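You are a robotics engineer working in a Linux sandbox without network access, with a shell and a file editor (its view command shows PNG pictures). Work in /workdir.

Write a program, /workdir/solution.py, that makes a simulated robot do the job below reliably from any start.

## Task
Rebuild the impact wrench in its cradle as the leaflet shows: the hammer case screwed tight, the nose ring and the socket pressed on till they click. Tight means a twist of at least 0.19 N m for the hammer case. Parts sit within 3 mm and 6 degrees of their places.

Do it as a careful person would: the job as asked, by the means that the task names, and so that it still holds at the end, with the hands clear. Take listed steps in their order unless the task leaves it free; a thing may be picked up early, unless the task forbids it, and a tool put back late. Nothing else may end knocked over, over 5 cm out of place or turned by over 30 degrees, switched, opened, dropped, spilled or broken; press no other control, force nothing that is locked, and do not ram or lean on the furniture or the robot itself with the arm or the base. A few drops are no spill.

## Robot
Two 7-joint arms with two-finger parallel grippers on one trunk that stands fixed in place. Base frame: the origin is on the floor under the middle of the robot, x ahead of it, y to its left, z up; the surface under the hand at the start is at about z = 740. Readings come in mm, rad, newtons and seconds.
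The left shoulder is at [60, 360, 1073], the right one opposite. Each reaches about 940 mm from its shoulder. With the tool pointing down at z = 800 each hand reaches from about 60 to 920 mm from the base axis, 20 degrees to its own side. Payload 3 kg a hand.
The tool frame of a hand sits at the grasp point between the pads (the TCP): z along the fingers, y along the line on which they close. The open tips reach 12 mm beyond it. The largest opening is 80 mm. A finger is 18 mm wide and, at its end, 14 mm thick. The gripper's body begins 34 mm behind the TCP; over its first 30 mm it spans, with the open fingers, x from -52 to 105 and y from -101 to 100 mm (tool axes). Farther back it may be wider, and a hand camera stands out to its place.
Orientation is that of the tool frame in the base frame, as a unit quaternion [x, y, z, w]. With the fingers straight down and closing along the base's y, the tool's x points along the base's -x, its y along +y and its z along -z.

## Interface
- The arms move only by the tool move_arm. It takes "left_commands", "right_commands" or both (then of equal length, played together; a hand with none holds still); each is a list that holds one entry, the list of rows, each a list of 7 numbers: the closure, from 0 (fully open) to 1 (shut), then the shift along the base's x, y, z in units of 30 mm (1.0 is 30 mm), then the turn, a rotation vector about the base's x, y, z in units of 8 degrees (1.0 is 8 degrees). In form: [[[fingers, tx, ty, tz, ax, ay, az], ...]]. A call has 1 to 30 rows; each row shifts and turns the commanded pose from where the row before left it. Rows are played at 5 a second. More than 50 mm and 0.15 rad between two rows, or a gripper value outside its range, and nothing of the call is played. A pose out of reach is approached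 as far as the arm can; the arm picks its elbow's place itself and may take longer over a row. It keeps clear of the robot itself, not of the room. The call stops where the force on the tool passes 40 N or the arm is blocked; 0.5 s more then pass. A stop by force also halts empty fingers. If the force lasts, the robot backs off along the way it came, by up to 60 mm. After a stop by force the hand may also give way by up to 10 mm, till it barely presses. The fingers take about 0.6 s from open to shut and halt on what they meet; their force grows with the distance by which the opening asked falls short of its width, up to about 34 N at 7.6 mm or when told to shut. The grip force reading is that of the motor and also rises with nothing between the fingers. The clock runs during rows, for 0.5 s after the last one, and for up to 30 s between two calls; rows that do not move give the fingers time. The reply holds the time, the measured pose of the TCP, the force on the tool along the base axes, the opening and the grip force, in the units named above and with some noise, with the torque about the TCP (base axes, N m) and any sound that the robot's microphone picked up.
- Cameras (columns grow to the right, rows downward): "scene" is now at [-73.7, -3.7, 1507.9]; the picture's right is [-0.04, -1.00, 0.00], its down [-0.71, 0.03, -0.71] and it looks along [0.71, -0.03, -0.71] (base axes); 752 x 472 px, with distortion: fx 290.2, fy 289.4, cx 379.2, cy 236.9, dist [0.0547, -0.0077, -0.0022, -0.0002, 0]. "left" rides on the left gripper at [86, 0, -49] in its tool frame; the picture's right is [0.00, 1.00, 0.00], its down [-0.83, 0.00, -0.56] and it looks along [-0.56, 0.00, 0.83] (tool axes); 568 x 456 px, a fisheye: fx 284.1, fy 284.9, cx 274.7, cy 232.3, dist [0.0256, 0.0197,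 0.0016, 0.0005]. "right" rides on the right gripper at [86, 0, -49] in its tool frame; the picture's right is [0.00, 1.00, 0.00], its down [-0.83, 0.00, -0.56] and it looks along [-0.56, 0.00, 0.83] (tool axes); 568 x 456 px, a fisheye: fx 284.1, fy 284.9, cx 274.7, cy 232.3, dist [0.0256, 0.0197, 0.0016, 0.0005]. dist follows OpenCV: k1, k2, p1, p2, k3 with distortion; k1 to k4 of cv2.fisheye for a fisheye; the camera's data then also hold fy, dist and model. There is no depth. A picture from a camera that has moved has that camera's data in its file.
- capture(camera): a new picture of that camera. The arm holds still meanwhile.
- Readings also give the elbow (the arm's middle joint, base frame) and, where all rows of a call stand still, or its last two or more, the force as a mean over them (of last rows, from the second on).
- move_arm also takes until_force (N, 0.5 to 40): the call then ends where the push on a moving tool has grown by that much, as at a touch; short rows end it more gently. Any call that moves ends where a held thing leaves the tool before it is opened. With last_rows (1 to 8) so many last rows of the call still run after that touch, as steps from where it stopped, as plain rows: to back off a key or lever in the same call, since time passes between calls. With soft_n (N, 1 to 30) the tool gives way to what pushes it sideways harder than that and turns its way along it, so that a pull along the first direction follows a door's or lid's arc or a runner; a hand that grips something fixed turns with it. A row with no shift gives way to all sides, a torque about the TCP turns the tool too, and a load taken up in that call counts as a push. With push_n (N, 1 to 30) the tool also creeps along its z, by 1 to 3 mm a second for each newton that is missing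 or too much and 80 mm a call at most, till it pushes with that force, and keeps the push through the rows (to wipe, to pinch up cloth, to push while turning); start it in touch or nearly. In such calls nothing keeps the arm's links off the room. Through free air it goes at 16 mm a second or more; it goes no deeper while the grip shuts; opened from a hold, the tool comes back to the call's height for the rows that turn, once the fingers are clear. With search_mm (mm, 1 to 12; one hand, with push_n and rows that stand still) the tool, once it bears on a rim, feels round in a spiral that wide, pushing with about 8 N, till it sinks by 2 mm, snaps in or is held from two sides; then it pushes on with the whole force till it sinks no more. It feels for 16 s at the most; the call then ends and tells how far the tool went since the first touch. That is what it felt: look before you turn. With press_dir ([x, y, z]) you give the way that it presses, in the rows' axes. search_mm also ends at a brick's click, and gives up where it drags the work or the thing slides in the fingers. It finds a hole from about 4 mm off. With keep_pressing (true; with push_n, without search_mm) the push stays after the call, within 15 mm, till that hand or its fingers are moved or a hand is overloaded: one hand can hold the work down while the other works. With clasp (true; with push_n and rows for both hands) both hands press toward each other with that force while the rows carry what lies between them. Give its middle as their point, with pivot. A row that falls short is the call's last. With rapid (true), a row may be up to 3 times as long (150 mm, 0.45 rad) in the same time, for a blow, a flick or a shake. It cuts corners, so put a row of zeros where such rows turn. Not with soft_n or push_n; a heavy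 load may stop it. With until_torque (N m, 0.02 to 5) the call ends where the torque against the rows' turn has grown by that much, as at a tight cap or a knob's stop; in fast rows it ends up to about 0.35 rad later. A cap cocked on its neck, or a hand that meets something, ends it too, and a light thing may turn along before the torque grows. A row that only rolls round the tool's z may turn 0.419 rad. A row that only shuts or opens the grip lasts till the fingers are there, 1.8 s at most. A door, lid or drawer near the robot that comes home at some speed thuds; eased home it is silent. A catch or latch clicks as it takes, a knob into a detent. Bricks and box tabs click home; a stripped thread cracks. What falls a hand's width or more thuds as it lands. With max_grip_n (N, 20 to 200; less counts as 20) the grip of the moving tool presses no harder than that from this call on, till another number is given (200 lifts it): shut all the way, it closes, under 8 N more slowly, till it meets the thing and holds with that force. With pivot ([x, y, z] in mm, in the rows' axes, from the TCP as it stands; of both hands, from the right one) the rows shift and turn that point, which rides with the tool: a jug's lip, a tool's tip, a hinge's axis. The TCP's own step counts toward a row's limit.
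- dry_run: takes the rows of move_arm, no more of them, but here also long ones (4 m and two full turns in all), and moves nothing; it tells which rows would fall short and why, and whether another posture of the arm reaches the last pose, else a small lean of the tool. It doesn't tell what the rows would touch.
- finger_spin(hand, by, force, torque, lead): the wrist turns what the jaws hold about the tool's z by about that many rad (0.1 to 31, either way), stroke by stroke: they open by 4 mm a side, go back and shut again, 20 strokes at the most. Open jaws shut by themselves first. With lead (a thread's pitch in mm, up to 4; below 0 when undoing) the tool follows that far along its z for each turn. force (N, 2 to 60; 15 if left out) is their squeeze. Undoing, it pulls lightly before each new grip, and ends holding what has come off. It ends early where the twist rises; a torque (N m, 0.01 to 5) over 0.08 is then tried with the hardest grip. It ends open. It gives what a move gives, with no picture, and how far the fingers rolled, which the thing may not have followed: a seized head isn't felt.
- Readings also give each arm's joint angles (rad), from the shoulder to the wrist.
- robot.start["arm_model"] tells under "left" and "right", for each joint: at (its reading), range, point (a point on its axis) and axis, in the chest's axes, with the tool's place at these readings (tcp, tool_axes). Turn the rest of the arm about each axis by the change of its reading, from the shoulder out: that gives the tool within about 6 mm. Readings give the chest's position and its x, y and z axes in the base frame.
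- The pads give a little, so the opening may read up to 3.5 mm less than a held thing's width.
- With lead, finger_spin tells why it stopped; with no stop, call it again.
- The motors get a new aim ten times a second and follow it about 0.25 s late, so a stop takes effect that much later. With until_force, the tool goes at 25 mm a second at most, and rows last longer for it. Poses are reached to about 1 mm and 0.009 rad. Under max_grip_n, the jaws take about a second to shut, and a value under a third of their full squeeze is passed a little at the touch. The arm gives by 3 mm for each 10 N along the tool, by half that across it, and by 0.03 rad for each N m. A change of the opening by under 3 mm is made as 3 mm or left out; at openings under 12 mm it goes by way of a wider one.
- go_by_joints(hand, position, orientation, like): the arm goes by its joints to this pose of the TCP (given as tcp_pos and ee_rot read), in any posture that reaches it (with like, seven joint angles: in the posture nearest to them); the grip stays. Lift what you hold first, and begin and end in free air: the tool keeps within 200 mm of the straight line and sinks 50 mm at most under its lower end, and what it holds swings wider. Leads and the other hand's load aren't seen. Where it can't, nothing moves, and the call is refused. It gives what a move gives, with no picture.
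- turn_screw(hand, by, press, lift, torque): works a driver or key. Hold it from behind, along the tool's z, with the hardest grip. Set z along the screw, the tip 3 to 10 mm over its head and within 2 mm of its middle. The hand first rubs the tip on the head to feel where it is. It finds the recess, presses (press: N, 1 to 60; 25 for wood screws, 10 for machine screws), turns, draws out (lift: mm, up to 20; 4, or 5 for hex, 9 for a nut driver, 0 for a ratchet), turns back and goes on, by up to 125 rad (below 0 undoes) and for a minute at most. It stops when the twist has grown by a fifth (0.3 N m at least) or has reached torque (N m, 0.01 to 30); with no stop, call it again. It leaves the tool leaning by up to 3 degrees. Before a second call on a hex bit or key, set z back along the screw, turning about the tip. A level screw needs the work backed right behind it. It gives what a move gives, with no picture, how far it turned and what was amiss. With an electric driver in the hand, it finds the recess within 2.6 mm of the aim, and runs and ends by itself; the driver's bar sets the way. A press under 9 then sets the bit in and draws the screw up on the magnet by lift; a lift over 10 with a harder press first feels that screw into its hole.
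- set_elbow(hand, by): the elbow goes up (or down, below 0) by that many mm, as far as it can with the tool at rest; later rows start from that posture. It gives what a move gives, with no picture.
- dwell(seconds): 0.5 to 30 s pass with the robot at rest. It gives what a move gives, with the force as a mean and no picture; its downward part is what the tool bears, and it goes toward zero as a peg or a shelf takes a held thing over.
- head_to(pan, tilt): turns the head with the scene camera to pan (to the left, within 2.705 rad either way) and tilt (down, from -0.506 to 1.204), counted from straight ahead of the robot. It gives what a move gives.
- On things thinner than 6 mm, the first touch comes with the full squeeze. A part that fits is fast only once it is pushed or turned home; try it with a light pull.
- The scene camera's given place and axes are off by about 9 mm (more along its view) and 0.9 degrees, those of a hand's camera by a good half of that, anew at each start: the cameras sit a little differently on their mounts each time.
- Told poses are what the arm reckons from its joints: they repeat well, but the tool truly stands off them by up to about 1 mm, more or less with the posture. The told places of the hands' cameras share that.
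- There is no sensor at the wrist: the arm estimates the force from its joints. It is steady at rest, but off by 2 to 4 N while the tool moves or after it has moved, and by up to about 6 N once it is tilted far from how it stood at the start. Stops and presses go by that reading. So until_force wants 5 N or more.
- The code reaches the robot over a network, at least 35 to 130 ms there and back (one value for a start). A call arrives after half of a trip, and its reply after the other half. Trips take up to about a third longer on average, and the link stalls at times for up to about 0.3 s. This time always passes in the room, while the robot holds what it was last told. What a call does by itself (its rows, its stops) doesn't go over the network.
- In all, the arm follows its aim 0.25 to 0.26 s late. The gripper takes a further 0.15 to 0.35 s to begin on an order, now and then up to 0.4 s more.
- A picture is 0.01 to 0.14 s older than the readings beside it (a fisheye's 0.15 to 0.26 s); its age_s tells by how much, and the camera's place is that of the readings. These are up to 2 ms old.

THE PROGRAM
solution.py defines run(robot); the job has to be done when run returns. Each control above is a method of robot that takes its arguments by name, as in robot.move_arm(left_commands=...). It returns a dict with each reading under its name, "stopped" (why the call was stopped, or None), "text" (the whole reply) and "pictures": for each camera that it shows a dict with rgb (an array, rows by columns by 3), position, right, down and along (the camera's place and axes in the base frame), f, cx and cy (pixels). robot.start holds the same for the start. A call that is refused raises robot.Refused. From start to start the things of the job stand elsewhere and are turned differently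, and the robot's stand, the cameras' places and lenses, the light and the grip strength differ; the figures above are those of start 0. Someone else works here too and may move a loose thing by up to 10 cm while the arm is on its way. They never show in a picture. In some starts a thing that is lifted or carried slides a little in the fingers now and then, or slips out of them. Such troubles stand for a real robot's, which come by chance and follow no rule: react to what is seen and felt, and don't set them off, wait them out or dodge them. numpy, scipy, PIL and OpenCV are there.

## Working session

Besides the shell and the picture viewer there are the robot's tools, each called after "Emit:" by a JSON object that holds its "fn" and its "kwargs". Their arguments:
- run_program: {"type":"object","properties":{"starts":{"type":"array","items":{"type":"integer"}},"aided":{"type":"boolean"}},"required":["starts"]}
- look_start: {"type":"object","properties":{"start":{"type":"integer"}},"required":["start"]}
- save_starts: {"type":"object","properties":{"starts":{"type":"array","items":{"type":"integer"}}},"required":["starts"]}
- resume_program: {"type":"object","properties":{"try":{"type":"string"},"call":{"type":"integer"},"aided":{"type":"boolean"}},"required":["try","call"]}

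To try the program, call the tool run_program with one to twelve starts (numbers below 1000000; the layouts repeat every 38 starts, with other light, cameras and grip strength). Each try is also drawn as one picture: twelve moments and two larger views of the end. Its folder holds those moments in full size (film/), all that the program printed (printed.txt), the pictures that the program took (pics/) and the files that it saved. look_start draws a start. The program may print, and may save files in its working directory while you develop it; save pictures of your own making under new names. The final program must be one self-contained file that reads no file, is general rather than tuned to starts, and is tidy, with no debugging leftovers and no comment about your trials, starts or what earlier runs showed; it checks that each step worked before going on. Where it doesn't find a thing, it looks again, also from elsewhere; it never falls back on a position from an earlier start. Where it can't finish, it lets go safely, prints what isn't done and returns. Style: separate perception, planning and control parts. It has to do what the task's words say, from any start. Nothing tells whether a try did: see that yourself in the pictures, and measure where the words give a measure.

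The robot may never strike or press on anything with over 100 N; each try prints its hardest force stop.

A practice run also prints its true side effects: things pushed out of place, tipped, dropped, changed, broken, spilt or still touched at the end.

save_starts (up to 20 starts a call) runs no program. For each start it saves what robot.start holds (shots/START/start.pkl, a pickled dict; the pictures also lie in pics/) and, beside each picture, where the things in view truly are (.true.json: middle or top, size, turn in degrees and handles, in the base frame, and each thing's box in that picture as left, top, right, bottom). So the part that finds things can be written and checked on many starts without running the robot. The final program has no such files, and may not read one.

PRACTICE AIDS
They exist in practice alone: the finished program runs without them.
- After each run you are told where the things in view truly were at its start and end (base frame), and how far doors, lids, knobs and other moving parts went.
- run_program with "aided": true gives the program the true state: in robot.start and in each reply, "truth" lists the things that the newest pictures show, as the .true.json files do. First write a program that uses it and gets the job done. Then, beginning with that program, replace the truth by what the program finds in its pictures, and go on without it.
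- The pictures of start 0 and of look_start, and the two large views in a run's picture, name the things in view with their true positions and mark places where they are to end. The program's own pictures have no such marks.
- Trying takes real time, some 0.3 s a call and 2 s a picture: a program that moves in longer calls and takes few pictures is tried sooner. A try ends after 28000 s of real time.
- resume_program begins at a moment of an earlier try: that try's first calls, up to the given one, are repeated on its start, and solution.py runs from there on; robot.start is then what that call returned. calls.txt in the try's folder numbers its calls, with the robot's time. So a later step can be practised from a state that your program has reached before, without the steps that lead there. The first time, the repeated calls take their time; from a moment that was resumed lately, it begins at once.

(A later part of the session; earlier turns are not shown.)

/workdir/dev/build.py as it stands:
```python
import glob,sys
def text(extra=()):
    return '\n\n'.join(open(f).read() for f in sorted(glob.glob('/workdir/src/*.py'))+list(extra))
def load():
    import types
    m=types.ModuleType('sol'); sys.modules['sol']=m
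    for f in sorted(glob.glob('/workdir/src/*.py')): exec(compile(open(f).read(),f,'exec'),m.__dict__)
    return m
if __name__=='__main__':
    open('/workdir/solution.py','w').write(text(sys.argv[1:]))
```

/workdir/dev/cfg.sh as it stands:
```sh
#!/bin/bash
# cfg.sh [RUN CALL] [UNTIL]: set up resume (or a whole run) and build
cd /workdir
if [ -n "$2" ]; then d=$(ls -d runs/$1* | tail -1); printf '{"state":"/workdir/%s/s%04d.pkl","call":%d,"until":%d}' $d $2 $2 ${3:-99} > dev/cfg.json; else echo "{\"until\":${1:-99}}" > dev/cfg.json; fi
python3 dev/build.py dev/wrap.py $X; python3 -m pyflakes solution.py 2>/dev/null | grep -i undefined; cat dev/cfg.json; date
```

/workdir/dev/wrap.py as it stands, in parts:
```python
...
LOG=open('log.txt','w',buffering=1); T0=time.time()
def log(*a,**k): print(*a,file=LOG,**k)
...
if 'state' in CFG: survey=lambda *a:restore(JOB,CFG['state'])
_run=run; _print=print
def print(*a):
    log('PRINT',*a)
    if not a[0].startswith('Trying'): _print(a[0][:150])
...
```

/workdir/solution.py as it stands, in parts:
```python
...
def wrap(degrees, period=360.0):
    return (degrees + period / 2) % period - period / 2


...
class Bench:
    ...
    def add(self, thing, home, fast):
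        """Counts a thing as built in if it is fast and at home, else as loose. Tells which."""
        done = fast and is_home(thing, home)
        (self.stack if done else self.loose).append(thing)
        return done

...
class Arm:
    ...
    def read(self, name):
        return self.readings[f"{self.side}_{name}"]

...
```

Emit:
{"fn": "run_program", "kwargs": {"starts": [0,8,2,5]}}

```text
start 0: the program crashed; ended at 3 s after 1 calls; force stops 0; side effects: none; picture: runs/025_start0/film.png
truly, at the start (base frame, mm): copper wound stator middle [821.0, 354.0, 762.0], turned -67.0 degrees; magnet rotor middle [582.0, 220.0, 781.0], turned -165.0 degrees; bearing plate middle [687.0, 143.0, 753.0], turned -18.0 degrees; planet carrier middle [576.0, 370.0, 754.0], turned -94.0 degrees; brass planet gear middle [763.0, 331.0, 758.0], turned -86.0 degrees; brass planet gear middle [776.0, 292.0, 758.0], turned -86.0 degrees; brass planet gear middle [769.0, 253.0, 758.0], turned -86.0 degrees; ring gear middle [559.0, 154.0, 752.0], turned 128.0 degrees; cam shaft middle [667.0, 378.0, 769.0], turned -175.0 degrees; brass spring seat middle [638.0, -206.0, 761.0], turned -85.0 degrees; blue spring middle [557.0, -233.0, 751.0], turned -10.0 degrees; impact hammer middle [616.0, -345.0, 764.0], turned -82.0 degrees; winged anvil middle [722.0, -148.0, 768.0], turned -171.0 degrees; white thrust washer middle [710.0, -263.0, 758.0], turned -85.0 degrees; hammer case middle [812.0, -188.0, 778.0], turned 1.0 degrees; rubber nose ring middle [791.0, -305.0, 754.0], turned -85.0 degrees
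truly, at the end (base frame, mm): copper wound stator middle [821.0, 354.0, 762.0], turned -67.0 degrees; magnet rotor middle [582.0, 220.0, 781.0], turned -165.0 degrees; bearing plate middle [687.0, 143.0, 753.0], turned -18.0 degrees; planet carrier middle [576.0, 370.0, 754.0], turned -94.0 degrees; brass planet gear middle [763.0, 331.0, 758.0], turned -86.0 degrees; brass planet gear middle [776.0, 292.0, 758.0], turned -86.0 degrees; brass planet gear middle [769.0, 253.0, 758.0], turned -86.0 degrees; ring gear middle [559.0, 154.0, 752.0], turned 128.0 degrees; cam shaft middle [667.0, 378.0, 769.0], turned -175.0 degrees; brass spring seat middle [638.0, -206.0, 761.0], turned -85.0 degrees; blue spring middle [557.0, -233.0, 751.0], turned -10.0 degrees; impact hammer middle [616.0, -345.0, 764.0], turned -82.0 degrees; winged anvil middle [722.0, -148.0, 768.0], turned -171.0 degrees; white thrust washer middle [710.0, -263.0, 758.0], turned -85.0 degrees; hammer case middle [812.0, -188.0, 778.0], turned 1.0 degrees; rubber nose ring middle [791.0, -305.0, 754.0], turned -85.0 degrees
^^^^^^^^^^^^^^^^^^^^^^^^^^^^^^^^^^^^^^^^^^^^^^^
  File "solution.py", line 1834, in survey
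    return map_bench(arms, take_survey(arms, red - RED_FROM_BORE * level(0) + aside), red)
                           ~~~~~~~~~~~^^^^^^^^^^^^^^^^^^^^^^^^^^^^^^^^^^^^^^^^^^^^^^
  File "solution.py", line 1787, in take_survey
    move_together(arms, [survey_pose(arm.side, bore, stop) for arm in arms], still=5)
    ~~~~~~~~~~~~~^^^^^^^^^^^^^^^^^^^^^^^^^^^^^^^^^^^^^^^^^^^^^^^^^^^^^^^^^^^^^^^^^^^^
  File "solution.py", line 1744, in move_together
    reply = arms[0].call("move_arm", **{f"{arm.side}_commands": [own[first:first + 30]]
                                        for arm, own in zip(arms, rows)})
  File "solution.py", line 1646, in call
    return getattr(self.robot, control)(**arguments)
           ~~~~~~~~~~~~~~~~~~~~~~~~~~~~^^^^^^^^^^^^^
  File "solution.py", line 2259, in g
    else: log(f"   #{s.n} {name[:6]} {h[0]}{rows} {o or ''} {np.array(rep[h+'_tcp_pos'])} F{np.array(rep[h+'_contact_force'])} w{rep[h+'_gripper_width']}",(rep['stopped'] or '').replace('the force on the tool changed by as much as was asked; the commanded pose now lies on the row\'s line, as far along as the tool got','touch'),extra or '')
          ~~~^^^^^^^^^^^^^^^^^^^^^^^^^^^^^^^^^^^^^^^^^^^^^^^^^^^^^^^^^^^^^^^^^^^^^^^^^^^^^^^^^^^^^^^^^^^^^^^^^^^^^^^^^^^^^^^^^^^^^^^^^^^^^^^^^^^^^^^^^^^^^^^^^^^^^^^^^^^^^^^^^^^^^^^^^^^^^^^^^^^^^^^^^^^^^^^^^^^^^^^^^^^^^^^^^^^^^^^^^^^^^^^^^^^^^^^^^^^^^^^^^^^^^^^^^^^^^^^^^^^^^^^^^^^^^^^^^^^^^^^^^^^^^^^^^^^^^^^^^^^^^^^^^^^^^^^^^^^^^^^^^^^^^^^^
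  File "solution.py", line 2244, in log
    def log(*a,**k): print(*a,file=LOG,**k)
                     ~~~~~^^^^^^^^^^^^^^^^^
TypeError: print() got an unexpected keyword argument 'file'

During handling of the above exception, another exception occurred:

Traceback (most recent call last):
  File "solution.py", line 2354, in run
    except Exception: log(*traceback.format_exc().split('\n')[-7:],sep='\n'); print(traceback.format_exc()[-120:])
                      ~~~^^^^^^^^^^^^^^^^^^^^^^^^^^^^^^^^^^^^^^^^^^^^^^^^^^^
  File "solution.py", line 2244, in log
    def log(*a,**k): print(*a,file=LOG,**k)
                     ~~~~~^^^^^^^^^^^^^^^^^
TypeError: print() got an unexpected keyword argument 'file'

start 8: the program crashed; ended at 3 s after 1 calls; force stops 0; side effects: none; picture: runs/025_start8/film.png
truly, at the start (base frame, mm): copper wound stator middle [553.0, 320.0, 760.0], turned 93.0 degrees; magnet rotor middle [745.0, 425.0, 753.0], turned -2.0 degrees; bearing plate middle [627.0, 148.0, 752.0], turned -66.0 degrees; planet carrier middle [820.0, 365.0, 758.0], turned -153.0 degrees; brass planet gear middle [775.0, 335.0, 758.0], turned -90.0 degrees; brass planet gear middle [785.0, 295.0, 758.0], turned -90.0 degrees; brass planet gear middle [775.0, 257.0, 758.0], turned -90.0 degrees; ring gear middle [699.0, 209.0, 756.0], turned -100.0 degrees; cam shaft middle [647.0, 327.0, 774.0], turned -177.0 degrees; brass spring seat middle [630.0, -200.0, 761.0], turned -90.0 degrees; blue spring middle [555.0, -198.0, 751.0], turned 162.0 degrees; impact hammer middle [617.0, -429.0, 755.0], turned 65.0 degrees; winged anvil middle [844.0, -349.0, 761.0], turned 150.0 degrees; white thrust washer middle [697.0, -262.0, 758.0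], turned -90.0 degrees; hammer case middle [788.0, -251.0, 778.0], turned 3.0 degrees; rubber nose ring middle [569.0, -288.0, 753.0], turned -170.0 degrees
truly, at the end (base frame, mm): copper wound stator middle [553.0, 320.0, 760.0], turned 93.0 degrees; magnet rotor middle [745.0, 425.0, 753.0], turned -2.0 degrees; bearing plate middle [627.0, 148.0, 752.0], turned -66.0 degrees; planet carrier middle [820.0, 365.0, 758.0], turned -153.0 degrees; brass planet gear middle [775.0, 335.0, 758.0], turned -90.0 degrees; brass planet gear middle [785.0, 295.0, 758.0], turned -90.0 degrees; brass planet gear middle [775.0, 257.0, 758.0], turned -90.0 degrees; ring gear middle [699.0, 209.0, 756.0], turned -100.0 degrees; cam shaft middle [647.0, 327.0, 774.0], turned -177.0 degrees; brass spring seat middle [630.0, -200.0, 761.0], turned -90.0 degrees; blue spring middle [555.0, -198.0, 751.0], turned 162.0 degrees; impact hammer middle [617.0, -429.0, 755.0], turned 65.0 degrees; winged anvil middle [844.0, -349.0, 761.0], turned 150.0 degrees; white thrust washer middle [697.0, -262.0, 758.0], turned -90.0 degrees; hammer case middle [788.0, -251.0, 778.0], turned 3.0 degrees; rubber nose ring middle [569.0, -288.0, 753.0], turned -170.0 degrees
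^^^^^^^^^^^^^^^^^^^^^^^^^^^^^^^^^^^^^^^^^^^^^^^
  File "solution.py", line 1834, in survey
    return map_bench(arms, take_survey(arms, red - RED_FROM_BORE * level(0) + aside), red)
                           ~~~~~~~~~~~^^^^^^^^^^^^^^^^^^^^^^^^^^^^^^^^^^^^^^^^^^^^^^
  File "solution.py", line 1787, in take_survey
    move_together(arms, [survey_pose(arm.side, bore, stop) for arm in arms], still=5)
    ~~~~~~~~~~~~~^^^^^^^^^^^^^^^^^^^^^^^^^^^^^^^^^^^^^^^^^^^^^^^^^^^^^^^^^^^^^^^^^^^^
  File "solution.py", line 1744, in move_together
    reply = arms[0].call("move_arm", **{f"{arm.side}_commands": [own[first:first + 30]]
                                        for arm, own in zip(arms, rows)})
  File "solution.py", line 1646, in call
    return getattr(self.robot, control)(**arguments)
           ~~~~~~~~~~~~~~~~~~~~~~~~~~~~^^^^^^^^^^^^^
  File "solution.py", line 2259, in g
    else: log(f"   #{s.n} {name[:6]} {h[0]}{rows} {o or ''} {np.array(rep[h+'_tcp_pos'])} F{np.array(rep[h+'_contact_force'])} w{rep[h+'_gripper_width']}",(rep['stopped'] or '').replace('the force on the tool changed by as much as was asked; the commanded pose now lies on the row\'s line, as far along as the tool got','touch'),extra or '')
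          ~~~^^^^^^^^^^^^^^^^^^^^^^^^^^^^^^^^^^^^^^^^^^^^^^^^^^^^^^^^^^^^^^^^^^^^^^^^^^^^^^^^^^^^^^^^^^^^^^^^^^^^^^^^^^^^^^^^^^^^^^^^^^^^^^^^^^^^^^^^^^^^^^^^^^^^^^^^^^^^^^^^^^^^^^^^^^^^^^^^^^^^^^^^^^^^^^^^^^^^^^^^^^^^^^^^^^^^^^^^^^^^^^^^^^^^^^^^^^^^^^^^^^^^^^^^^^^^^^^^^^^^^^^^^^^^^^^^^^^^^^^^^^^^^^^^^^^^^^^^^^^^^^^^^^^^^^^^^^^^^^^^^^^^^^^^
  File "solution.py", line 2244, in log
    def log(*a,**k): print(*a,file=LOG,**k)
                     ~~~~~^^^^^^^^^^^^^^^^^
TypeError: print() got an unexpected keyword argument 'file'

During handling of the above exception, another exception occurred:

Traceback (most recent call last):
  File "solution.py", line 2354, in run
    except Exception: log(*traceback.format_exc().split('\n')[-7:],sep='\n'); print(traceback.format_exc()[-120:])
                      ~~~^^^^^^^^^^^^^^^^^^^^^^^^^^^^^^^^^^^^^^^^^^^^^^^^^^^
  File "solution.py", line 2244, in log
    def log(*a,**k): print(*a,file=LOG,**k)
                     ~~~~~^^^^^^^^^^^^^^^^^
TypeError: print() got an unexpected keyword argument 'file'

start 2: the program crashed; ended at 3 s after 1 calls; force stops 0; side effects: none; picture: runs/025_start2/film.png
truly, at the start (base frame, mm): copper wound stator middle [572.0, 325.0, 762.0], turned -113.0 degrees; magnet rotor middle [874.0, 234.0, 752.0], turned -95.0 degrees; bearing plate middle [680.0, 237.0, 755.0], turned -63.0 degrees; planet carrier middle [692.0, 286.0, 763.0], turned -177.0 degrees; brass planet gear middle [781.0, 337.0, 758.0], turned -91.0 degrees; brass planet gear middle [790.0, 296.0, 758.0], turned -91.0 degrees; brass planet gear middle [779.0, 259.0, 758.0], turned -91.0 degrees; ring gear middle [793.0, 148.0, 752.0], turned -69.0 degrees; cam shaft middle [580.0, 210.0, 774.0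], turned -22.0 degrees; brass spring seat middle [618.0, -203.0, 761.0], turned -87.0 degrees; blue spring middle [844.0, -245.0, 751.0], turned -31.0 degrees; impact hammer middle [617.0, -312.0, 764.0], turned -43.0 degrees; winged anvil middle [676.0, -125.0, 749.0], turned -1.0 degrees; white thrust washer middle [689.0, -261.0, 758.0], turned -87.0 degrees; hammer case middle [773.0, -125.0, 769.0], turned 90.0 degrees; rubber nose ring middle [769.0, -305.0, 754.0], turned -87.0 degrees
truly, at the end (base frame, mm): copper wound stator middle [572.0, 325.0, 762.0], turned -113.0 degrees; magnet rotor middle [874.0, 234.0, 752.0], turned -95.0 degrees; bearing plate middle [680.0, 237.0, 755.0], turned -63.0 degrees; planet carrier middle [692.0, 286.0, 763.0], turned -177.0 degrees; brass planet gear middle [781.0, 337.0, 758.0], turned -91.0 degrees; brass planet gear middle [790.0, 296.0, 758.0], turned -91.0 degrees; brass planet gear middle [779.0, 259.0, 758.0], turned -91.0 degrees; ring gear middle [793.0, 148.0, 752.0], turned -69.0 degrees; cam shaft middle [580.0, 210.0, 774.0], turned -22.0 degrees; brass spring seat middle [618.0, -203.0, 761.0], turned -87.0 degrees; blue spring middle [844.0, -245.0, 751.0], turned -31.0 degrees; impact hammer middle [617.0, -312.0, 764.0], turned -43.0 degrees; winged anvil middle [676.0, -125.0, 749.0], turned -1.0 degrees; white thrust washer middle [689.0, -261.0, 758.0], turned -87.0 degrees; hammer case middle [773.0, -125.0, 769.0], turned 90.0 degrees; rubber nose ring middle [769.0, -305.0, 754.0], turned -87.0 degrees
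^^^^^^^^^^^^^^^^^^^^^^^^^^^^^^^^^^^^^^^^^^^^^^^
  File "solution.py", line 1834, in survey
    return map_bench(arms, take_survey(arms, red - RED_FROM_BORE * level(0) + aside), red)
                           ~~~~~~~~~~~^^^^^^^^^^^^^^^^^^^^^^^^^^^^^^^^^^^^^^^^^^^^^^
  File "solution.py", line 1787, in take_survey
    move_together(arms, [survey_pose(arm.side, bore, stop) for arm in arms], still=5)
    ~~~~~~~~~~~~~^^^^^^^^^^^^^^^^^^^^^^^^^^^^^^^^^^^^^^^^^^^^^^^^^^^^^^^^^^^^^^^^^^^^
  File "solution.py", line 1744, in move_together
    reply = arms[0].call("move_arm", **{f"{arm.side}_commands": [own[first:first + 30]]
                                        for arm, own in zip(arms, rows)})
  File "solution.py", line 1646, in call
    return getattr(self.robot, control)(**arguments)
           ~~~~~~~~~~~~~~~~~~~~~~~~~~~~^^^^^^^^^^^^^
  File "solution.py", line 2259, in g
    else: log(f"   #{s.n} {name[:6]} {h[0]}{rows} {o or ''} {np.array(rep[h+'_tcp_pos'])} F{np.array(rep[h+'_contact_force'])} w{rep[h+'_gripper_width']}",(rep['stopped'] or '').replace('the force on the tool changed by as much as was asked; the commanded pose now lies on the row\'s line, as far along as the tool got','touch'),extra or '')
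          ~~~^^^^^^^^^^^^^^^^^^^^^^^^^^^^^^^^^^^^^^^^^^^^^^^^^^^^^^^^^^^^^^^^^^^^^^^^^^^^^^^^^^^^^^^^^^^^^^^^^^^^^^^^^^^^^^^^^^^^^^^^^^^^^^^^^^^^^^^^^^^^^^^^^^^^^^^^^^^^^^^^^^^^^^^^^^^^^^^^^^^^^^^^^^^^^^^^^^^^^^^^^^^^^^^^^^^^^^^^^^^^^^^^^^^^^^^^^^^^^^^^^^^^^^^^^^^^^^^^^^^^^^^^^^^^^^^^^^^^^^^^^^^^^^^^^^^^^^^^^^^^^^^^^^^^^^^^^^^^^^^^^^^^^^^^
  File "solution.py", line 2244, in log
    def log(*a,**k): print(*a,file=LOG,**k)
                     ~~~~~^^^^^^^^^^^^^^^^^
TypeError: print() got an unexpected keyword argument 'file'

During handling of the above exception, another exception occurred:

Traceback (most recent call last):
  File "solution.py", line 2354, in run
    except Exception: log(*traceback.format_exc().split('\n')[-7:],sep='\n'); print(traceback.format_exc()[-120:])
                      ~~~^^^^^^^^^^^^^^^^^^^^^^^^^^^^^^^^^^^^^^^^^^^^^^^^^^^
  File "solution.py", line 2244, in log
    def log(*a,**k): print(*a,file=LOG,**k)
                     ~~~~~^^^^^^^^^^^^^^^^^
TypeError: print() got an unexpected keyword argument 'file'

start 5: the program crashed; ended at 3 s after 1 calls; force stops 0; side effects: none; picture: runs/025_start5/film.png
truly, at the start (base frame, mm): copper wound stator middle [793.0, 158.0, 764.0], turned -169.0 degrees; magnet rotor middle [614.0, 306.0, 781.0], turned -105.0 degrees; bearing plate middle [718.0, 151.0, 752.0], turned 14.0 degrees; planet carrier middle [633.0, 384.0, 754.0], turned 56.0 degrees; brass planet gear middle [780.0, 338.0, 758.0], turned -87.0 degrees; brass planet gear middle [792.0, 299.0, 758.0], turned -87.0 degrees; brass planet gear middle [784.0, 260.0, 758.0], turned -87.0 degrees; ring gear middle [580.0, 197.0, 754.0], turned -127.0 degrees; cam shaft middle [851.0, 315.0, 769.0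], turned 71.0 degrees; brass spring seat middle [625.0, -195.0, 761.0], turned -89.0 degrees; blue spring middle [543.0, -212.0, 754.0], turned -85.0 degrees; impact hammer middle [544.0, -406.0, 755.0], turned 103.0 degrees; winged anvil middle [653.0, -128.0, 749.0], turned 69.0 degrees; white thrust washer middle [693.0, -256.0, 758.0], turned -89.0 degrees; hammer case middle [786.0, -170.0, 778.0], turned 50.0 degrees; rubber nose ring middle [772.0, -302.0, 754.0], turned -89.0 degrees
truly, at the end (base frame, mm): copper wound stator middle [793.0, 158.0, 764.0], turned -169.0 degrees; magnet rotor middle [614.0, 306.0, 781.0], turned -105.0 degrees; bearing plate middle [718.0, 151.0, 752.0], turned 14.0 degrees; planet carrier middle [633.0, 384.0, 754.0], turned 56.0 degrees; brass planet gear middle [780.0, 338.0, 758.0], turned -87.0 degrees; brass planet gear middle [792.0, 299.0, 758.0], turned -87.0 degrees; brass planet gear middle [784.0, 260.0, 758.0], turned -87.0 degrees; ring gear middle [580.0, 197.0, 754.0], turned -127.0 degrees; cam shaft middle [851.0, 315.0, 769.0], turned 71.0 degrees; brass spring seat middle [625.0, -195.0, 761.0], turned -89.0 degrees; blue spring middle [543.0, -212.0, 754.0], turned -85.0 degrees; impact hammer middle [544.0, -406.0, 755.0], turned 103.0 degrees; winged anvil middle [653.0, -128.0, 749.0], turned 69.0 degrees; white thrust washer middle [693.0, -256.0, 758.0], turned -89.0 degrees; hammer case middle [786.0, -170.0, 778.0], turned 50.0 degrees; rubber nose ring middle [772.0, -302.0, 754.0], turned -89.0 degrees
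^^^^^^^^^^^^^^^^^^^^^^^^^^^^^^^^^^^^^^^^^^^^^^^
  File "solution.py", line 1834, in survey
    return map_bench(arms, take_survey(arms, red - RED_FROM_BORE * level(0) + aside), red)
                           ~~~~~~~~~~~^^^^^^^^^^^^^^^^^^^^^^^^^^^^^^^^^^^^^^^^^^^^^^
  File "solution.py", line 1787, in take_survey
    move_together(arms, [survey_pose(arm.side, bore, stop) for arm in arms], still=5)
    ~~~~~~~~~~~~~^^^^^^^^^^^^^^^^^^^^^^^^^^^^^^^^^^^^^^^^^^^^^^^^^^^^^^^^^^^^^^^^^^^^
  File "solution.py", line 1744, in move_together
    reply = arms[0].call("move_arm", **{f"{arm.side}_commands": [own[first:first + 30]]
                                        for arm, own in zip(arms, rows)})
  File "solution.py", line 1646, in call
    return getattr(self.robot, control)(**arguments)
           ~~~~~~~~~~~~~~~~~~~~~~~~~~~~^^^^^^^^^^^^^
  File "solution.py", line 2259, in g
    else: log(f"   #{s.n} {name[:6]} {h[0]}{rows} {o or ''} {np.array(rep[h+'_tcp_pos'])} F{np.array(rep[h+'_contact_force'])} w{rep[h+'_gripper_width']}",(rep['stopped'] or '').replace('the force on the tool changed by as much as was asked; the commanded pose now lies on the row\'s line, as far along as the tool got','touch'),extra or '')
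          ~~~^^^^^^^^^^^^^^^^^^^^^^^^^^^^^^^^^^^^^^^^^^^^^^^^^^^^^^^^^^^^^^^^^^^^^^^^^^^^^^^^^^^^^^^^^^^^^^^^^^^^^^^^^^^^^^^^^^^^^^^^^^^^^^^^^^^^^^^^^^^^^^^^^^^^^^^^^^^^^^^^^^^^^^^^^^^^^^^^^^^^^^^^^^^^^^^^^^^^^^^^^^^^^^^^^^^^^^^^^^^^^^^^^^^^^^^^^^^^^^^^^^^^^^^^^^^^^^^^^^^^^^^^^^^^^^^^^^^^^^^^^^^^^^^^^^^^^^^^^^^^^^^^^^^^^^^^^^^^^^^^^^^^^^^^
  File "solution.py", line 2244, in log
    def log(*a,**k): print(*a,file=LOG,**k)
                     ~~~~~^^^^^^^^^^^^^^^^^
TypeError: print() got an unexpected keyword argument 'file'

During handling of the above exception, another exception occurred:

Traceback (most recent call last):
  File "solution.py", line 2354, in run
    except Exception: log(*traceback.format_exc().split('\n')[-7:],sep='\n'); print(traceback.format_exc()[-120:])
                      ~~~^^^^^^^^^^^^^^^^^^^^^^^^^^^^^^^^^^^^^^^^^^^^^^^^^^^
  File "solution.py", line 2244, in log
    def log(*a,**k): print(*a,file=LOG,**k)
                     ~~~~~^^^^^^^^^^^^^^^^^
TypeError: print() got an unexpected keyword argument 'file'
```

```bash
cd /workdir && python3 - <<'E'
s=open('dev/wrap.py').read()
s=s.replace("def log(*a,**k): print(*a,file=LOG,**k)","import builtins\ndef log(*a,**k): builtins.print(*a,file=LOG,**k)")
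s=s.replace("_run=run; _print=print","_run=run; _print=builtins.print")
open('dev/wrap.py','w').write(s)
E
cat > dev/lint.py <<'E'
import ast,sys,builtins,symtable,re
f=sys.argv[1] if len(sys.argv)>1 else '/workdir/solution.py'
src=open(f).read(); tree=ast.parse(src); top=symtable.symtable(src,f,'exec')
defined={s.get_name() for s in top.get_symbols() if s.is_assigned() or s.is_imported() or s.is_namespace()}
used=set()
def walk(t):
    for s in t.get_symbols():
        if s.is_referenced() and (s.is_global() or t is top):
            used.add(s.get_name())
            if s.get_name() not in defined and not hasattr(builtins,s.get_name()): print('UNDEFINED',s.get_name(),'in',t.get_name())
        if '-u' in sys.argv and t.get_type()=='function' and s.is_local() and not s.is_referenced() and s.get_name() not in('_','self','.0'):
            def ref(c): return any(x.get_name()==s.get_name() and x.is_free() for x in c.get_symbols()) or any(ref(k) for k in c.get_children())
            if not any(ref(c) for c in t.get_children()): print('unused local',s.get_name(),'in',t.get_name())
    for c in t.get_children(): walk(c)
walk(top)
attrs={n.attr for n in ast.walk(tree) if isinstance(n,ast.Attribute) and isinstance(n.ctx,ast.Load)}
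if '-u' in sys.argv:
    print('unused globals',sorted(defined-used-{'run'}))
    for c in ast.walk(tree):
        if isinstance(c,ast.ClassDef):
            for m in c.body:
                if isinstance(m,ast.FunctionDef) and not m.name.startswith('__') and m.name not in attrs: print('unused method',c.name,m.name)
    print('unused attrs',sorted({n.attr for n in ast.walk(tree) if isinstance(n,ast.Attribute) and isinstance(n.ctx,ast.Store)}-attrs))
    for i,l in enumerate(src.split('\n')):
        if len(l)>120: print('long',i+1,len(l))
own={m.name for c in ast.walk(tree) if isinstance(c,ast.ClassDef) for m in c.body if isinstance(m,ast.FunctionDef)}|{n.attr for n in ast.walk(tree) if isinstance(n,ast.Attribute) and isinstance(n.ctx,ast.Store)}|{m.target.id for c in ast.walk(tree) if isinstance(c,ast.ClassDef) for m in c.body if isinstance(m,ast.AnnAssign)}
for n in ast.walk(tree):
    if isinstance(n,ast.Attribute) and n.attr not in own:
        b=ast.unparse(n.value)
        if re.fullmatch(r'self|arm|self\.bench|self\.worker|self\.watcher|thing|part|bench|watcher|plan|grasp|setting|seen',b): print('attr?',b,n.attr,n.lineno)
E
sed -i 's#python3 -m pyflakes solution.py 2>/dev/null | grep -i undefined#python3 dev/lint.py | head#' dev/cfg.sh; dev/cfg.sh; nproc
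```

```text
attr? self DIRECTIONS 722
attr? self DIRECTIONS 735
attr? seen append 822
attr? self SIZE 1339
attr? self SIZE 1346
attr? self DIRECTIONS 735
attr? self CORNER 1346
attr? self DIRECTIONS 723
{"until":99}
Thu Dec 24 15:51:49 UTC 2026
2
```

Emit:
{"fn": "run_program", "kwargs": {"starts": [8]}}

```text
start 8: the program ran to its end; ended at 1131 s after 460 calls; force stops 0; side effects: none; picture: runs/026_start8/film.png
truly, at the start (base frame, mm): copper wound stator middle [553.0, 320.0, 760.0], turned 93.0 degrees; magnet rotor middle [745.0, 425.0, 753.0], turned -2.0 degrees; bearing plate middle [627.0, 148.0, 752.0], turned -66.0 degrees; planet carrier middle [820.0, 365.0, 758.0], turned -153.0 degrees; brass planet gear middle [775.0, 335.0, 758.0], turned -90.0 degrees; brass planet gear middle [785.0, 295.0, 758.0], turned -90.0 degrees; brass planet gear middle [775.0, 257.0, 758.0], turned -90.0 degrees; ring gear middle [699.0, 209.0, 756.0], turned -100.0 degrees; cam shaft middle [647.0, 327.0, 774.0], turned -177.0 degrees; brass spring seat middle [630.0, -200.0, 761.0], turned -90.0 degrees; blue spring middle [555.0, -198.0, 751.0], turned 162.0 degrees; impact hammer middle [617.0, -429.0, 755.0], turned 65.0 degrees; winged anvil middle [844.0, -349.0, 761.0], turned 150.0 degrees; white thrust washer middle [697.0, -262.0, 758.0], turned -90.0 degrees; hammer case middle [788.0, -251.0, 778.0], turned 3.0 degrees; rubber nose ring middle [569.0, -288.0, 753.0], turned -170.0 degrees
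truly, at the end (base frame, mm): winged anvil middle [666.0, 1.0, 894.0], turned 78.0 degrees; hammer case middle [665.0, 1.0, 852.0], turned -98.0 degrees; rubber nose ring middle [665.0, 1.0, 894.0], turned 98.0 degrees; black nut socket middle [666.0, 1.0, 920.0], turned -99.0 degrees; motor parts board middle [699.0, 266.0, 751.0], turned -90.0 degrees; stripped wrench body middle [734.0, 1.0, 805.0], turned -90.0 degrees; hammer parts board middle [700.0, -266.0, 751.0], turned -90.0 degrees; service cradle middle [740.0, 0.0, 767.0], turned -90.0 degrees; wrench leaflet middle [1039.0, 49.0, 873.0], turned -75.0 degrees
The wrench is rebuilt.
```

```bash
cd /workdir && grep -v "^   #\|^     \|^  found\|^  housing" runs/026_start8/log.txt | cut -c1-140 | grep "STEP\|MISHAP\|SEARCH\|PRINT\|END\|seated\|shove\|^ [a-z]"
```

```text
STEP 0 stator call 30 t=88s cpu=67
  seated stator [665.45  -0.19 772.36] t0.0@-45 y-179.9 s0.44
STEP 1 rotor call 48 t=120s cpu=72
  seated rotor [666.3    0.85 767.72] t0.2@59 y-29.9 s0.35
  seated rotor [665.94  -0.14 766.75] t0.1@-19 y-29.9 s0.55
STEP 2 bearing plate call 71 t=150s cpu=75
  seated bearing [665.67  -0.55 805.11] t0.2@156 y-104.9 s0.52
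STEP 3 planet carrier call 88 t=174s cpu=78
  MISHAP the fingers do not hold the planet carrier
PRINT Trying again: the fingers do not hold the planet carrier.
STEP 3 planet carrier call 98 t=189s cpu=80
  SEARCH left ['planet carrier']
STEP 3 planet carrier call 122 t=216s cpu=85
  MISHAP the fingers met something on their way to the planet carrier
PRINT Trying again: the fingers met something on their way to the planet carrier.
STEP 3 planet carrier call 130 t=226s cpu=86
  MISHAP the fingers met something on their way to the planet carrier
PRINT Trying again: the fingers met something on their way to the planet carrier.
STEP 3 planet carrier call 138 t=237s cpu=87
  seated planet  [665.47   0.22 816.76] t0.1@-169 y-118.8 s0.57
STEP 4 planet gear call 158 t=265s cpu=89
  seated planet  [678.06   0.25 821.85] t0.0@4 y-29.9 s0.32
  seated planet  [678.44  -0.04 822.19] t0.0@-47 y-29.9 s0.45
STEP 5 planet gear call 180 t=295s cpu=93
  seated planet  [659.7  -10.55 821.33] t0.0@-84 y105.1 s0.58
STEP 6 planet gear call 232 t=358s cpu=99
  seated planet  [659.35  10.35 821.66] t0.0@46 y-104.9 s0.45
STEP 7 ring gear call 249 t=385s cpu=102
  seated ring ge [665.64   0.53 816.96] t0.3@173 y30.1 s0.57
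STEP 8 cam shaft call 267 t=405s cpu=104
  seated cam sha [665.57   0.21 831.48] t0.1@96 y1.1 s0.52
STEP 9 spring seat call 284 t=425s cpu=107
  seated spring  [665.59   0.23 836.05] t0.1@107 y-119.9 s0.48
STEP 10 spring call 303 t=457s cpu=111
  seated spring [665.7    0.37 839.83] t0.1@65 y30.1 s0.52
STEP 11 hammer call 320 t=482s cpu=114
  seated hammer [665.37   0.51 849.35] t0.2@-86 y86.9 s0.56
STEP 12 anvil call 341 t=518s cpu=118
  seated anvil [666.08   0.61 871.73] t0.3@124 y88.6 s0.57
STEP 13 thrust washer call 359 t=546s cpu=120
  seated thrust  [665.19   0.68 880.16] t0.2@-103 y120.1 s0.73
STEP 14 hammer case call 376 t=579s cpu=123
  MISHAP the right hand did not get to where it was sent
PRINT Trying again: the right hand did not get to where it was sent.
STEP 14 hammer case call 381 t=590s cpu=124
  seated hammer  [665.92   0.01 806.06] t0.3@111 y60.1 s0.47
STEP 15 nose ring call 405 t=729s cpu=127
  seated nose ri [665.39  -0.55 889.32] t0.0@-40 y75.1 s0.58
STEP 16 socket call 426 t=760s cpu=130
  seated socket [665.91   0.13 901.74] t0.4@41 y81.5 s0.63
PRINT The wrench is rebuilt.
  MISHAP the right hand did not get to where it was sent
END call 460 t=813s cpu=134
 stator [665.45  -0.19 788.36] t0.0 
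 rotor [666.07  -0.2  798.33] t0.0 
 bearing plate [665.66  -0.55 811.11] t0.2 
 planet carrier [665.46   0.22 826.01] t0.1 
 planet gear [678.44  -0.05 826.69] t0.0 
 planet gear [659.7  -10.55 825.83] t0.0 
 planet gear [659.35  10.35 826.16] t0.0 
 ring gear [665.61   0.54 823.96] t0.3 
 cam shaft [665.56   0.26 856.48] t0.1 
 spring seat [665.59   0.24 840.05] t0.1 
 spring [665.7    0.39 850.83] t0.1 
 hammer [665.37   0.47 863.85] t0.2 
 anvil [665.98   0.6  893.23] t0.3 
 thrust washer [665.18   0.67 881.81] t0.2 
 hammer case [665.84   0.21 852.76] t0.3 
 nose ring [665.4   -0.55 894.82] t0.0 
 socket [666.01   0.21 920.73] t0.4
```

View /workdir/runs/026_start8/film.png

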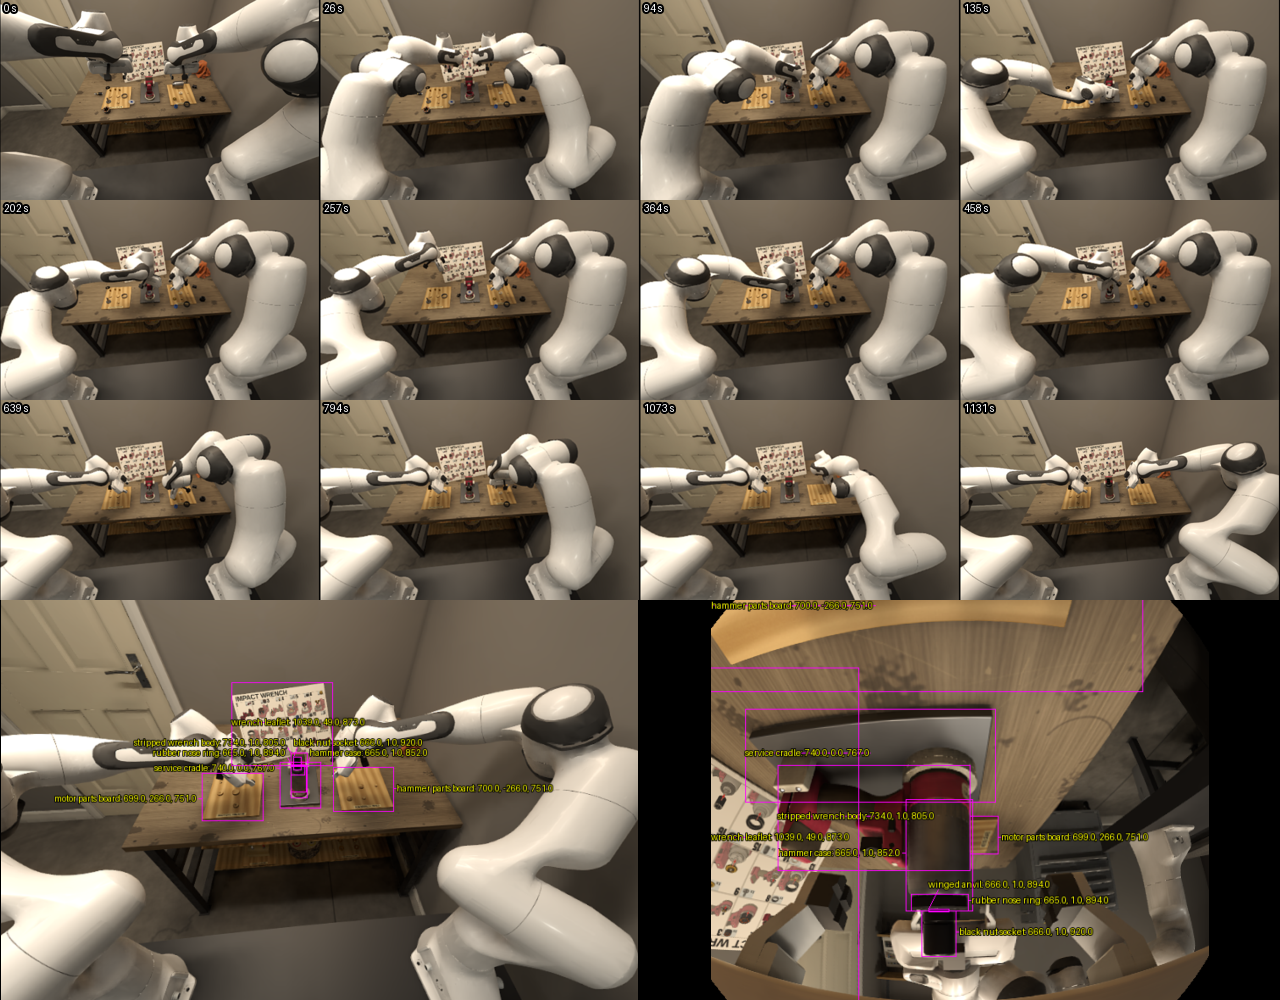

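```bash
cd /workdir && f=runs/026_start8/log.txt; awk '/STEP 3 planet carrier call 88/,/STEP 4/' $f | grep -v "reg \|^  found" | cut -c1-160 | grep -v "move_a l[0-9]*  \[.*w79" | head -50; echo ....; awk '/STEP 5/,/STEP 6/' $f | grep -v "reg \|^  found" | cut -c1-150 | head -60
```

```text
STEP 3 planet carrier call 88 t=174s cpu=78
  rec planet  [821.09 365.68 750.95] t0.0@145 y55.4 s0.62
  plan cost 4.0 grasp [821.09 365.68 761.26] lean 0 yaw 25 home [666.07  -0.2  816.91] t0.0@0 y0.1 fall 2.5
   #93 move_a l26  [820.7 365.6 810.5] F[-0.2 -0.3  0. ] w50.8  
  reach_f planet  [821.11 365.87 750.95] t0.0@104 y55.4 s0.57
   #95 move_a l15 {'until_force': 8} [820.9 365.8 762.4] F[-2.  -0.3  4.9] w50.4  
   #96 move_a l4  [821.  365.8 762.5] F[-0.9 -0.9  4.8] w36.8  
   #97 move_a l24  [694.4  67.1 874.4] F[ 0.3 -0.3  0.9] w0.0 stopped in row 16 (left hand): the held thing left the tool; the commanded pose is now the measure
   #98 move_a l4  [694.6  67.5 874.5] F[ 0.4 -0.4  0.2] w10.1  
  MISHAP the fingers do not hold the planet carrier
PRINT Trying again: the fingers do not hold the planet carrier.
STEP 3 planet carrier call 98 t=189s cpu=80
  SEARCH left ['planet carrier']
STEP 3 planet carrier call 122 t=216s cpu=85
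  rec planet  [704.27  92.94 749.58] t25.9@90 y141.4 s0.65
  plan cost 5.4 grasp [704.27  97.34 758.71] lean 16 yaw -75 home [666.07  -0.2  816.91] t0.0@0 y0.1 fall 4.0
   #127 move_a l9  [706.  111.6 806.6] F[ 0.5  0.4 -0.7] w50.8  
  reach_f planet  [704.49  92.81 749.57] t25.9@90 y141.4 s0.56
   #129 move_a l15 {'until_force': 8} [704.3  98.9 762.1] F[-0.3  0.2 -0.1] w50.8 stopped in row 14 (left hand): touch 
   #130 move_a l10  [706.5 112.3 810.1] F[ 0.4  0.7 -1.1] w50.8  
  MISHAP the fingers met something on their way to the planet carrier
PRINT Trying again: the fingers met something on their way to the planet carrier.
STEP 3 planet carrier call 130 t=226s cpu=86
  rec planet  [704.24  92.47 749.08] t27.3@92 y139.8 s0.62
  plan cost 6.8 grasp [703.99  97.41 759.06] lean 18 yaw -102 home [666.07  -0.2  816.91] t0.0@0 y-119.9 fall 3.1
   #135 move_a l12  [700.6 112.8 805.8] F[ 0.3  1.  -1.5] w50.8  
  reach_f planet  [704.52  92.04 749.08] t27.3@92 y139.8 s0.57
   #137 move_a l15 {'until_force': 8} [703.6  97.7 761.5] F[-0.8  0.   0.6] w50.8 stopped in row 13 (left hand): touch 
   #138 move_a l10  [700.4 112.6 808.3] F[ 0.1  0.1 -1.5] w50.8  
  MISHAP the fingers met something on their way to the planet carrier
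PRINT Trying again: the fingers met something on their way to the planet carrier.
STEP 3 planet carrier call 138 t=237s cpu=87
  rec planet  [704.39  92.42 748.96] t25.9@90 y139.5 s0.60
  plan cost 7.4 grasp [704.38  96.79 757.96] lean 36 yaw 90 home [666.07  -0.2  816.91] t0.0@0 y-119.9 fall 4.2
   #143 move_a l30  [703.2 124.1 799. ] F[ 0.8 -0.1 -1.5] w50.8  
   #144 move_a l4  [703.1 124.1 798.9] F[ 0.7 -0.1 -1.5] w50.8  
  reach_f planet  [704.48  92.81 748.96] t25.9@90 y139.5 s0.66
   #146 move_a l15 {'until_force': 8} [703.4  96.9 758.6] F[ 0.4  1.9 -0.1] w50.8  
   #147 move_a l4  [703.4  96.9 758.5] F[ 0.4  2.1 -0.2] w36.8  
   #148 move_a l30  [672.6  18.2 886. ] F[-0.3 -1.4 -0.7] w36.8  
   #149 move_a l12  [664.5  -1.3 857.3] F[0.1 0.8 0. ] w36.8  
  held planet  [663.57  -2.78 846.46] t1.5@15 y-119.3 s0.59
     slid [-1.   -0.02  0.35] [ 0.05 -1.31 -0.43]
   #152 move_a l5  [666.6   0.4 845.6] F[-0.9 -0.7  0. ] w36.8  
   #153 move_a l4  [666.6   1.5 845.4] F[-0.6 -0.2 -1. ] w36.8  
   #154 move_a l15 {'until_force': 6} [666.9   1.8 831.5] F[-1.8 -1.   1.2] w36.8 stopped in row 14 (left hand): touch 
   #155 move_a l4  [666.9   1.9 831.5] F[-1.9 -0.7  0.6] w43.8  
   #156 move_a l10  [658.    0.3 880.7] F[-0.2 -0.2  0.8] w43.8  
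  seated planet  [665.47   0.22 816.76] t0.1@-169 y-118.8 s0.57
     off [-0.61  0.42 -0.15]
....
STEP 5 planet gear call 180 t=295s cpu=93
   #181 move_a r13  [ 655.9 -166.7  889.8] F[-0.6  0.2 -1.6] w79.8  
   #182 move_a l23  [783.9 296.6 818.1] F[-0.3  0.3  0.1] w80.1  
   #184 move_a l19  [783.9 296.6 817.7] F[-0.1 -1.2 -0.6] w80.1  
  rec planet  [786.02 296.15 755.38] t0.0@60 y-0.2 s0.63
  plan cost 3.7 grasp [786.02 296.15 767.88] lean 0 yaw -45 home [659.61 -10.38 821.41] t0.0@0 y-74.9 fall 0.0
   #186 move_a l9  [784.6 296.3 817.3] F[-0.1  0.9 -0.2] w26.9  
  reach_f planet  [785.95 296.42 755.38] t0.0@140 y-0.2 s0.63
   #188 move_a l15 {'until_force': 8} [784.6 296.3 767.4] F[ 2.   1.2 -0.6] w26.9  
   #189 move_a l4  [784.6 296.3 767.4] F[ 2.   1.2 -0.6] w12.6  
   #190 move_a l21  [658.9 -10.5 862.3] F[ 0.4 -0.1  0.5] w12.2  
  held planet  [657.29 -14.94 849.05] t10.6@61 y-75.3 s0.59
     slid [-3.84  0.09  1.82] [  0.02 -10.53   0.05]
   #193 move_a l29  [656.1 -12.8 865.5] F[0.8 0.5 0.6] w12.2  
  held planet  [658.36 -11.72 850.51] t0.3@56 y90.0 s0.41
     slid [-0.14  0.01 -0.11] [0.01 0.62 0.03]
   #196 move_a l5  [656.9 -12.4 853.5] F[0.4 0.8 0.2] w12.2  
   #197 move_a l4  [657.8 -11.6 853.9] F[ 0.5  0.7 -0.1] w12.2  
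   #198 move_a l17 {'until_force': 6} [658.2 -11.6 849.2] F[0.2 0.5 0.3] w12.2 stopped in row 8 (left hand): touch 
   #199 move_a l6  [657.  -11.5 855.9] F[-0.2  1.5 -1. ] w12.2  
  held planet  [659.26 -10.48 840.89] t0.3@161 y90.0 s0.47
     slid [0.01 0.   0.  ] [0.01 0.02 0.03]
   #202 move_a l4  [656.9 -11.7 853.9] F[ 1.8  0.7 -1.4] w12.2  
   #203 move_a l17 {'until_force': 6} [657.3 -11.8 849.2] F[-0.2  1.   0.8] w12.2 stopped in row 7 (left hand): touch 
   #204 move_a l6  [657.3 -11.6 856.2] F[ 0.5  0.5 -0.7] w12.2  
  held planet  [659.5  -10.39 840.94] t0.3@16 y90.0 s0.46
     slid [0.02 0.   0.01] [0.   0.01 0.02]
   #207 move_a l4  [657.4 -11.5 853.8] F[ 1.5  1.  -0.4] w12.2  
   #208 move_a l4  [658.4 -11.6 854.6] F[0.2 0.7 0. ] w12.2  
   #209 move_a l17 {'until_force': 6} [658.4 -11.8 849. ] F[1.4 0.7 1.2] w12.2 stopped in row 8 (left hand): touch 
   #210 move_a l6  [658.4 -11.  856.1] F[ 0.4  0.6 -1.1] w12.2  
  held planet  [660.87  -9.74 840.93] t0.0@6 y90.0 s0.47
     slid [ 0.03  0.03 -0.07] [0.02 0.32 0.07]
   #213 move_a l4  [656.7 -10.7 853.9] F[1.3 0.3 0.3] w12.2  
   #214 move_a l4  [656.4 -11.7 855. ] F[ 0.3  1.6 -0.5] w12.2  
   #215 move_a l17 {'until_force': 6} [656.7 -12.  849.4] F[ 1.3 -0.8  0.4] w12.2 stopped in row 8 (left hand): touch 
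   #216 move_a l6  [655.5 -11.2 855.5] F[-0.3  0.5  0.2] w12.2  
  held planet  [657.61  -9.99 840.71] t0.6@44 y90.0 s0.46
     slid [ 0.18 -0.01 -0.03] [-0.   0.6  0. ]
   #219 move_a l4  [657.4 -11.  853.8] F[ 0.6  0.5 -0.7] w12.2  
   #220 move_a l17 {'until_force': 6} [657.7 -11.2 849. ] F[0.6 1.  0.6] w12.2 stopped in row 8 (left hand): touch 
   #221 move_a l6  [657.   -9.9 856.1] F[-0.2  1.3 -0.7] w12.2  
  held planet  [656.85 -11.02 843.07] t6.7@46 y90.0 s0.62
     slid [ 3.04  0.   -1.55] [-0.01  6.83 -0.01]
   #224 move_a l10  [658.1 -10.4 863.1] F[0.  0.1 1.4] w12.2  
  held planet  [658.92 -10.36 850.32] t0.2@-80 y104.6 s0.65
     slid [-0.26 -0.04  0.09] [-0.01  0.15 -0.01]
   #227 move_a l5  [658.2 -11.2 851.5] F[0.1 0.1 0.7] w12.2  
   #228 move_a l17 {'until_force': 6} [658.9 -10.9 846.3] F[ 0.8 -0.2 -0.1] w12.2 stopped in row 8 (left hand): touch 
   #229 move_a l4  [658.9 -10.9 846.4] F[ 0.6 -0.3  0. ] w20.3  
   #230 move_a l9  [659.2  -9.6 896.4] F[-1.4 -0.6  0.8] w20.3  
  seated planet  [659.7  -10.55 821.33] t0.0@-84 y105.1 s0.58
     off [ 0.09 -0.17 -0.08]
STEP 6 planet gear call 232 t=358s cpu=99
```

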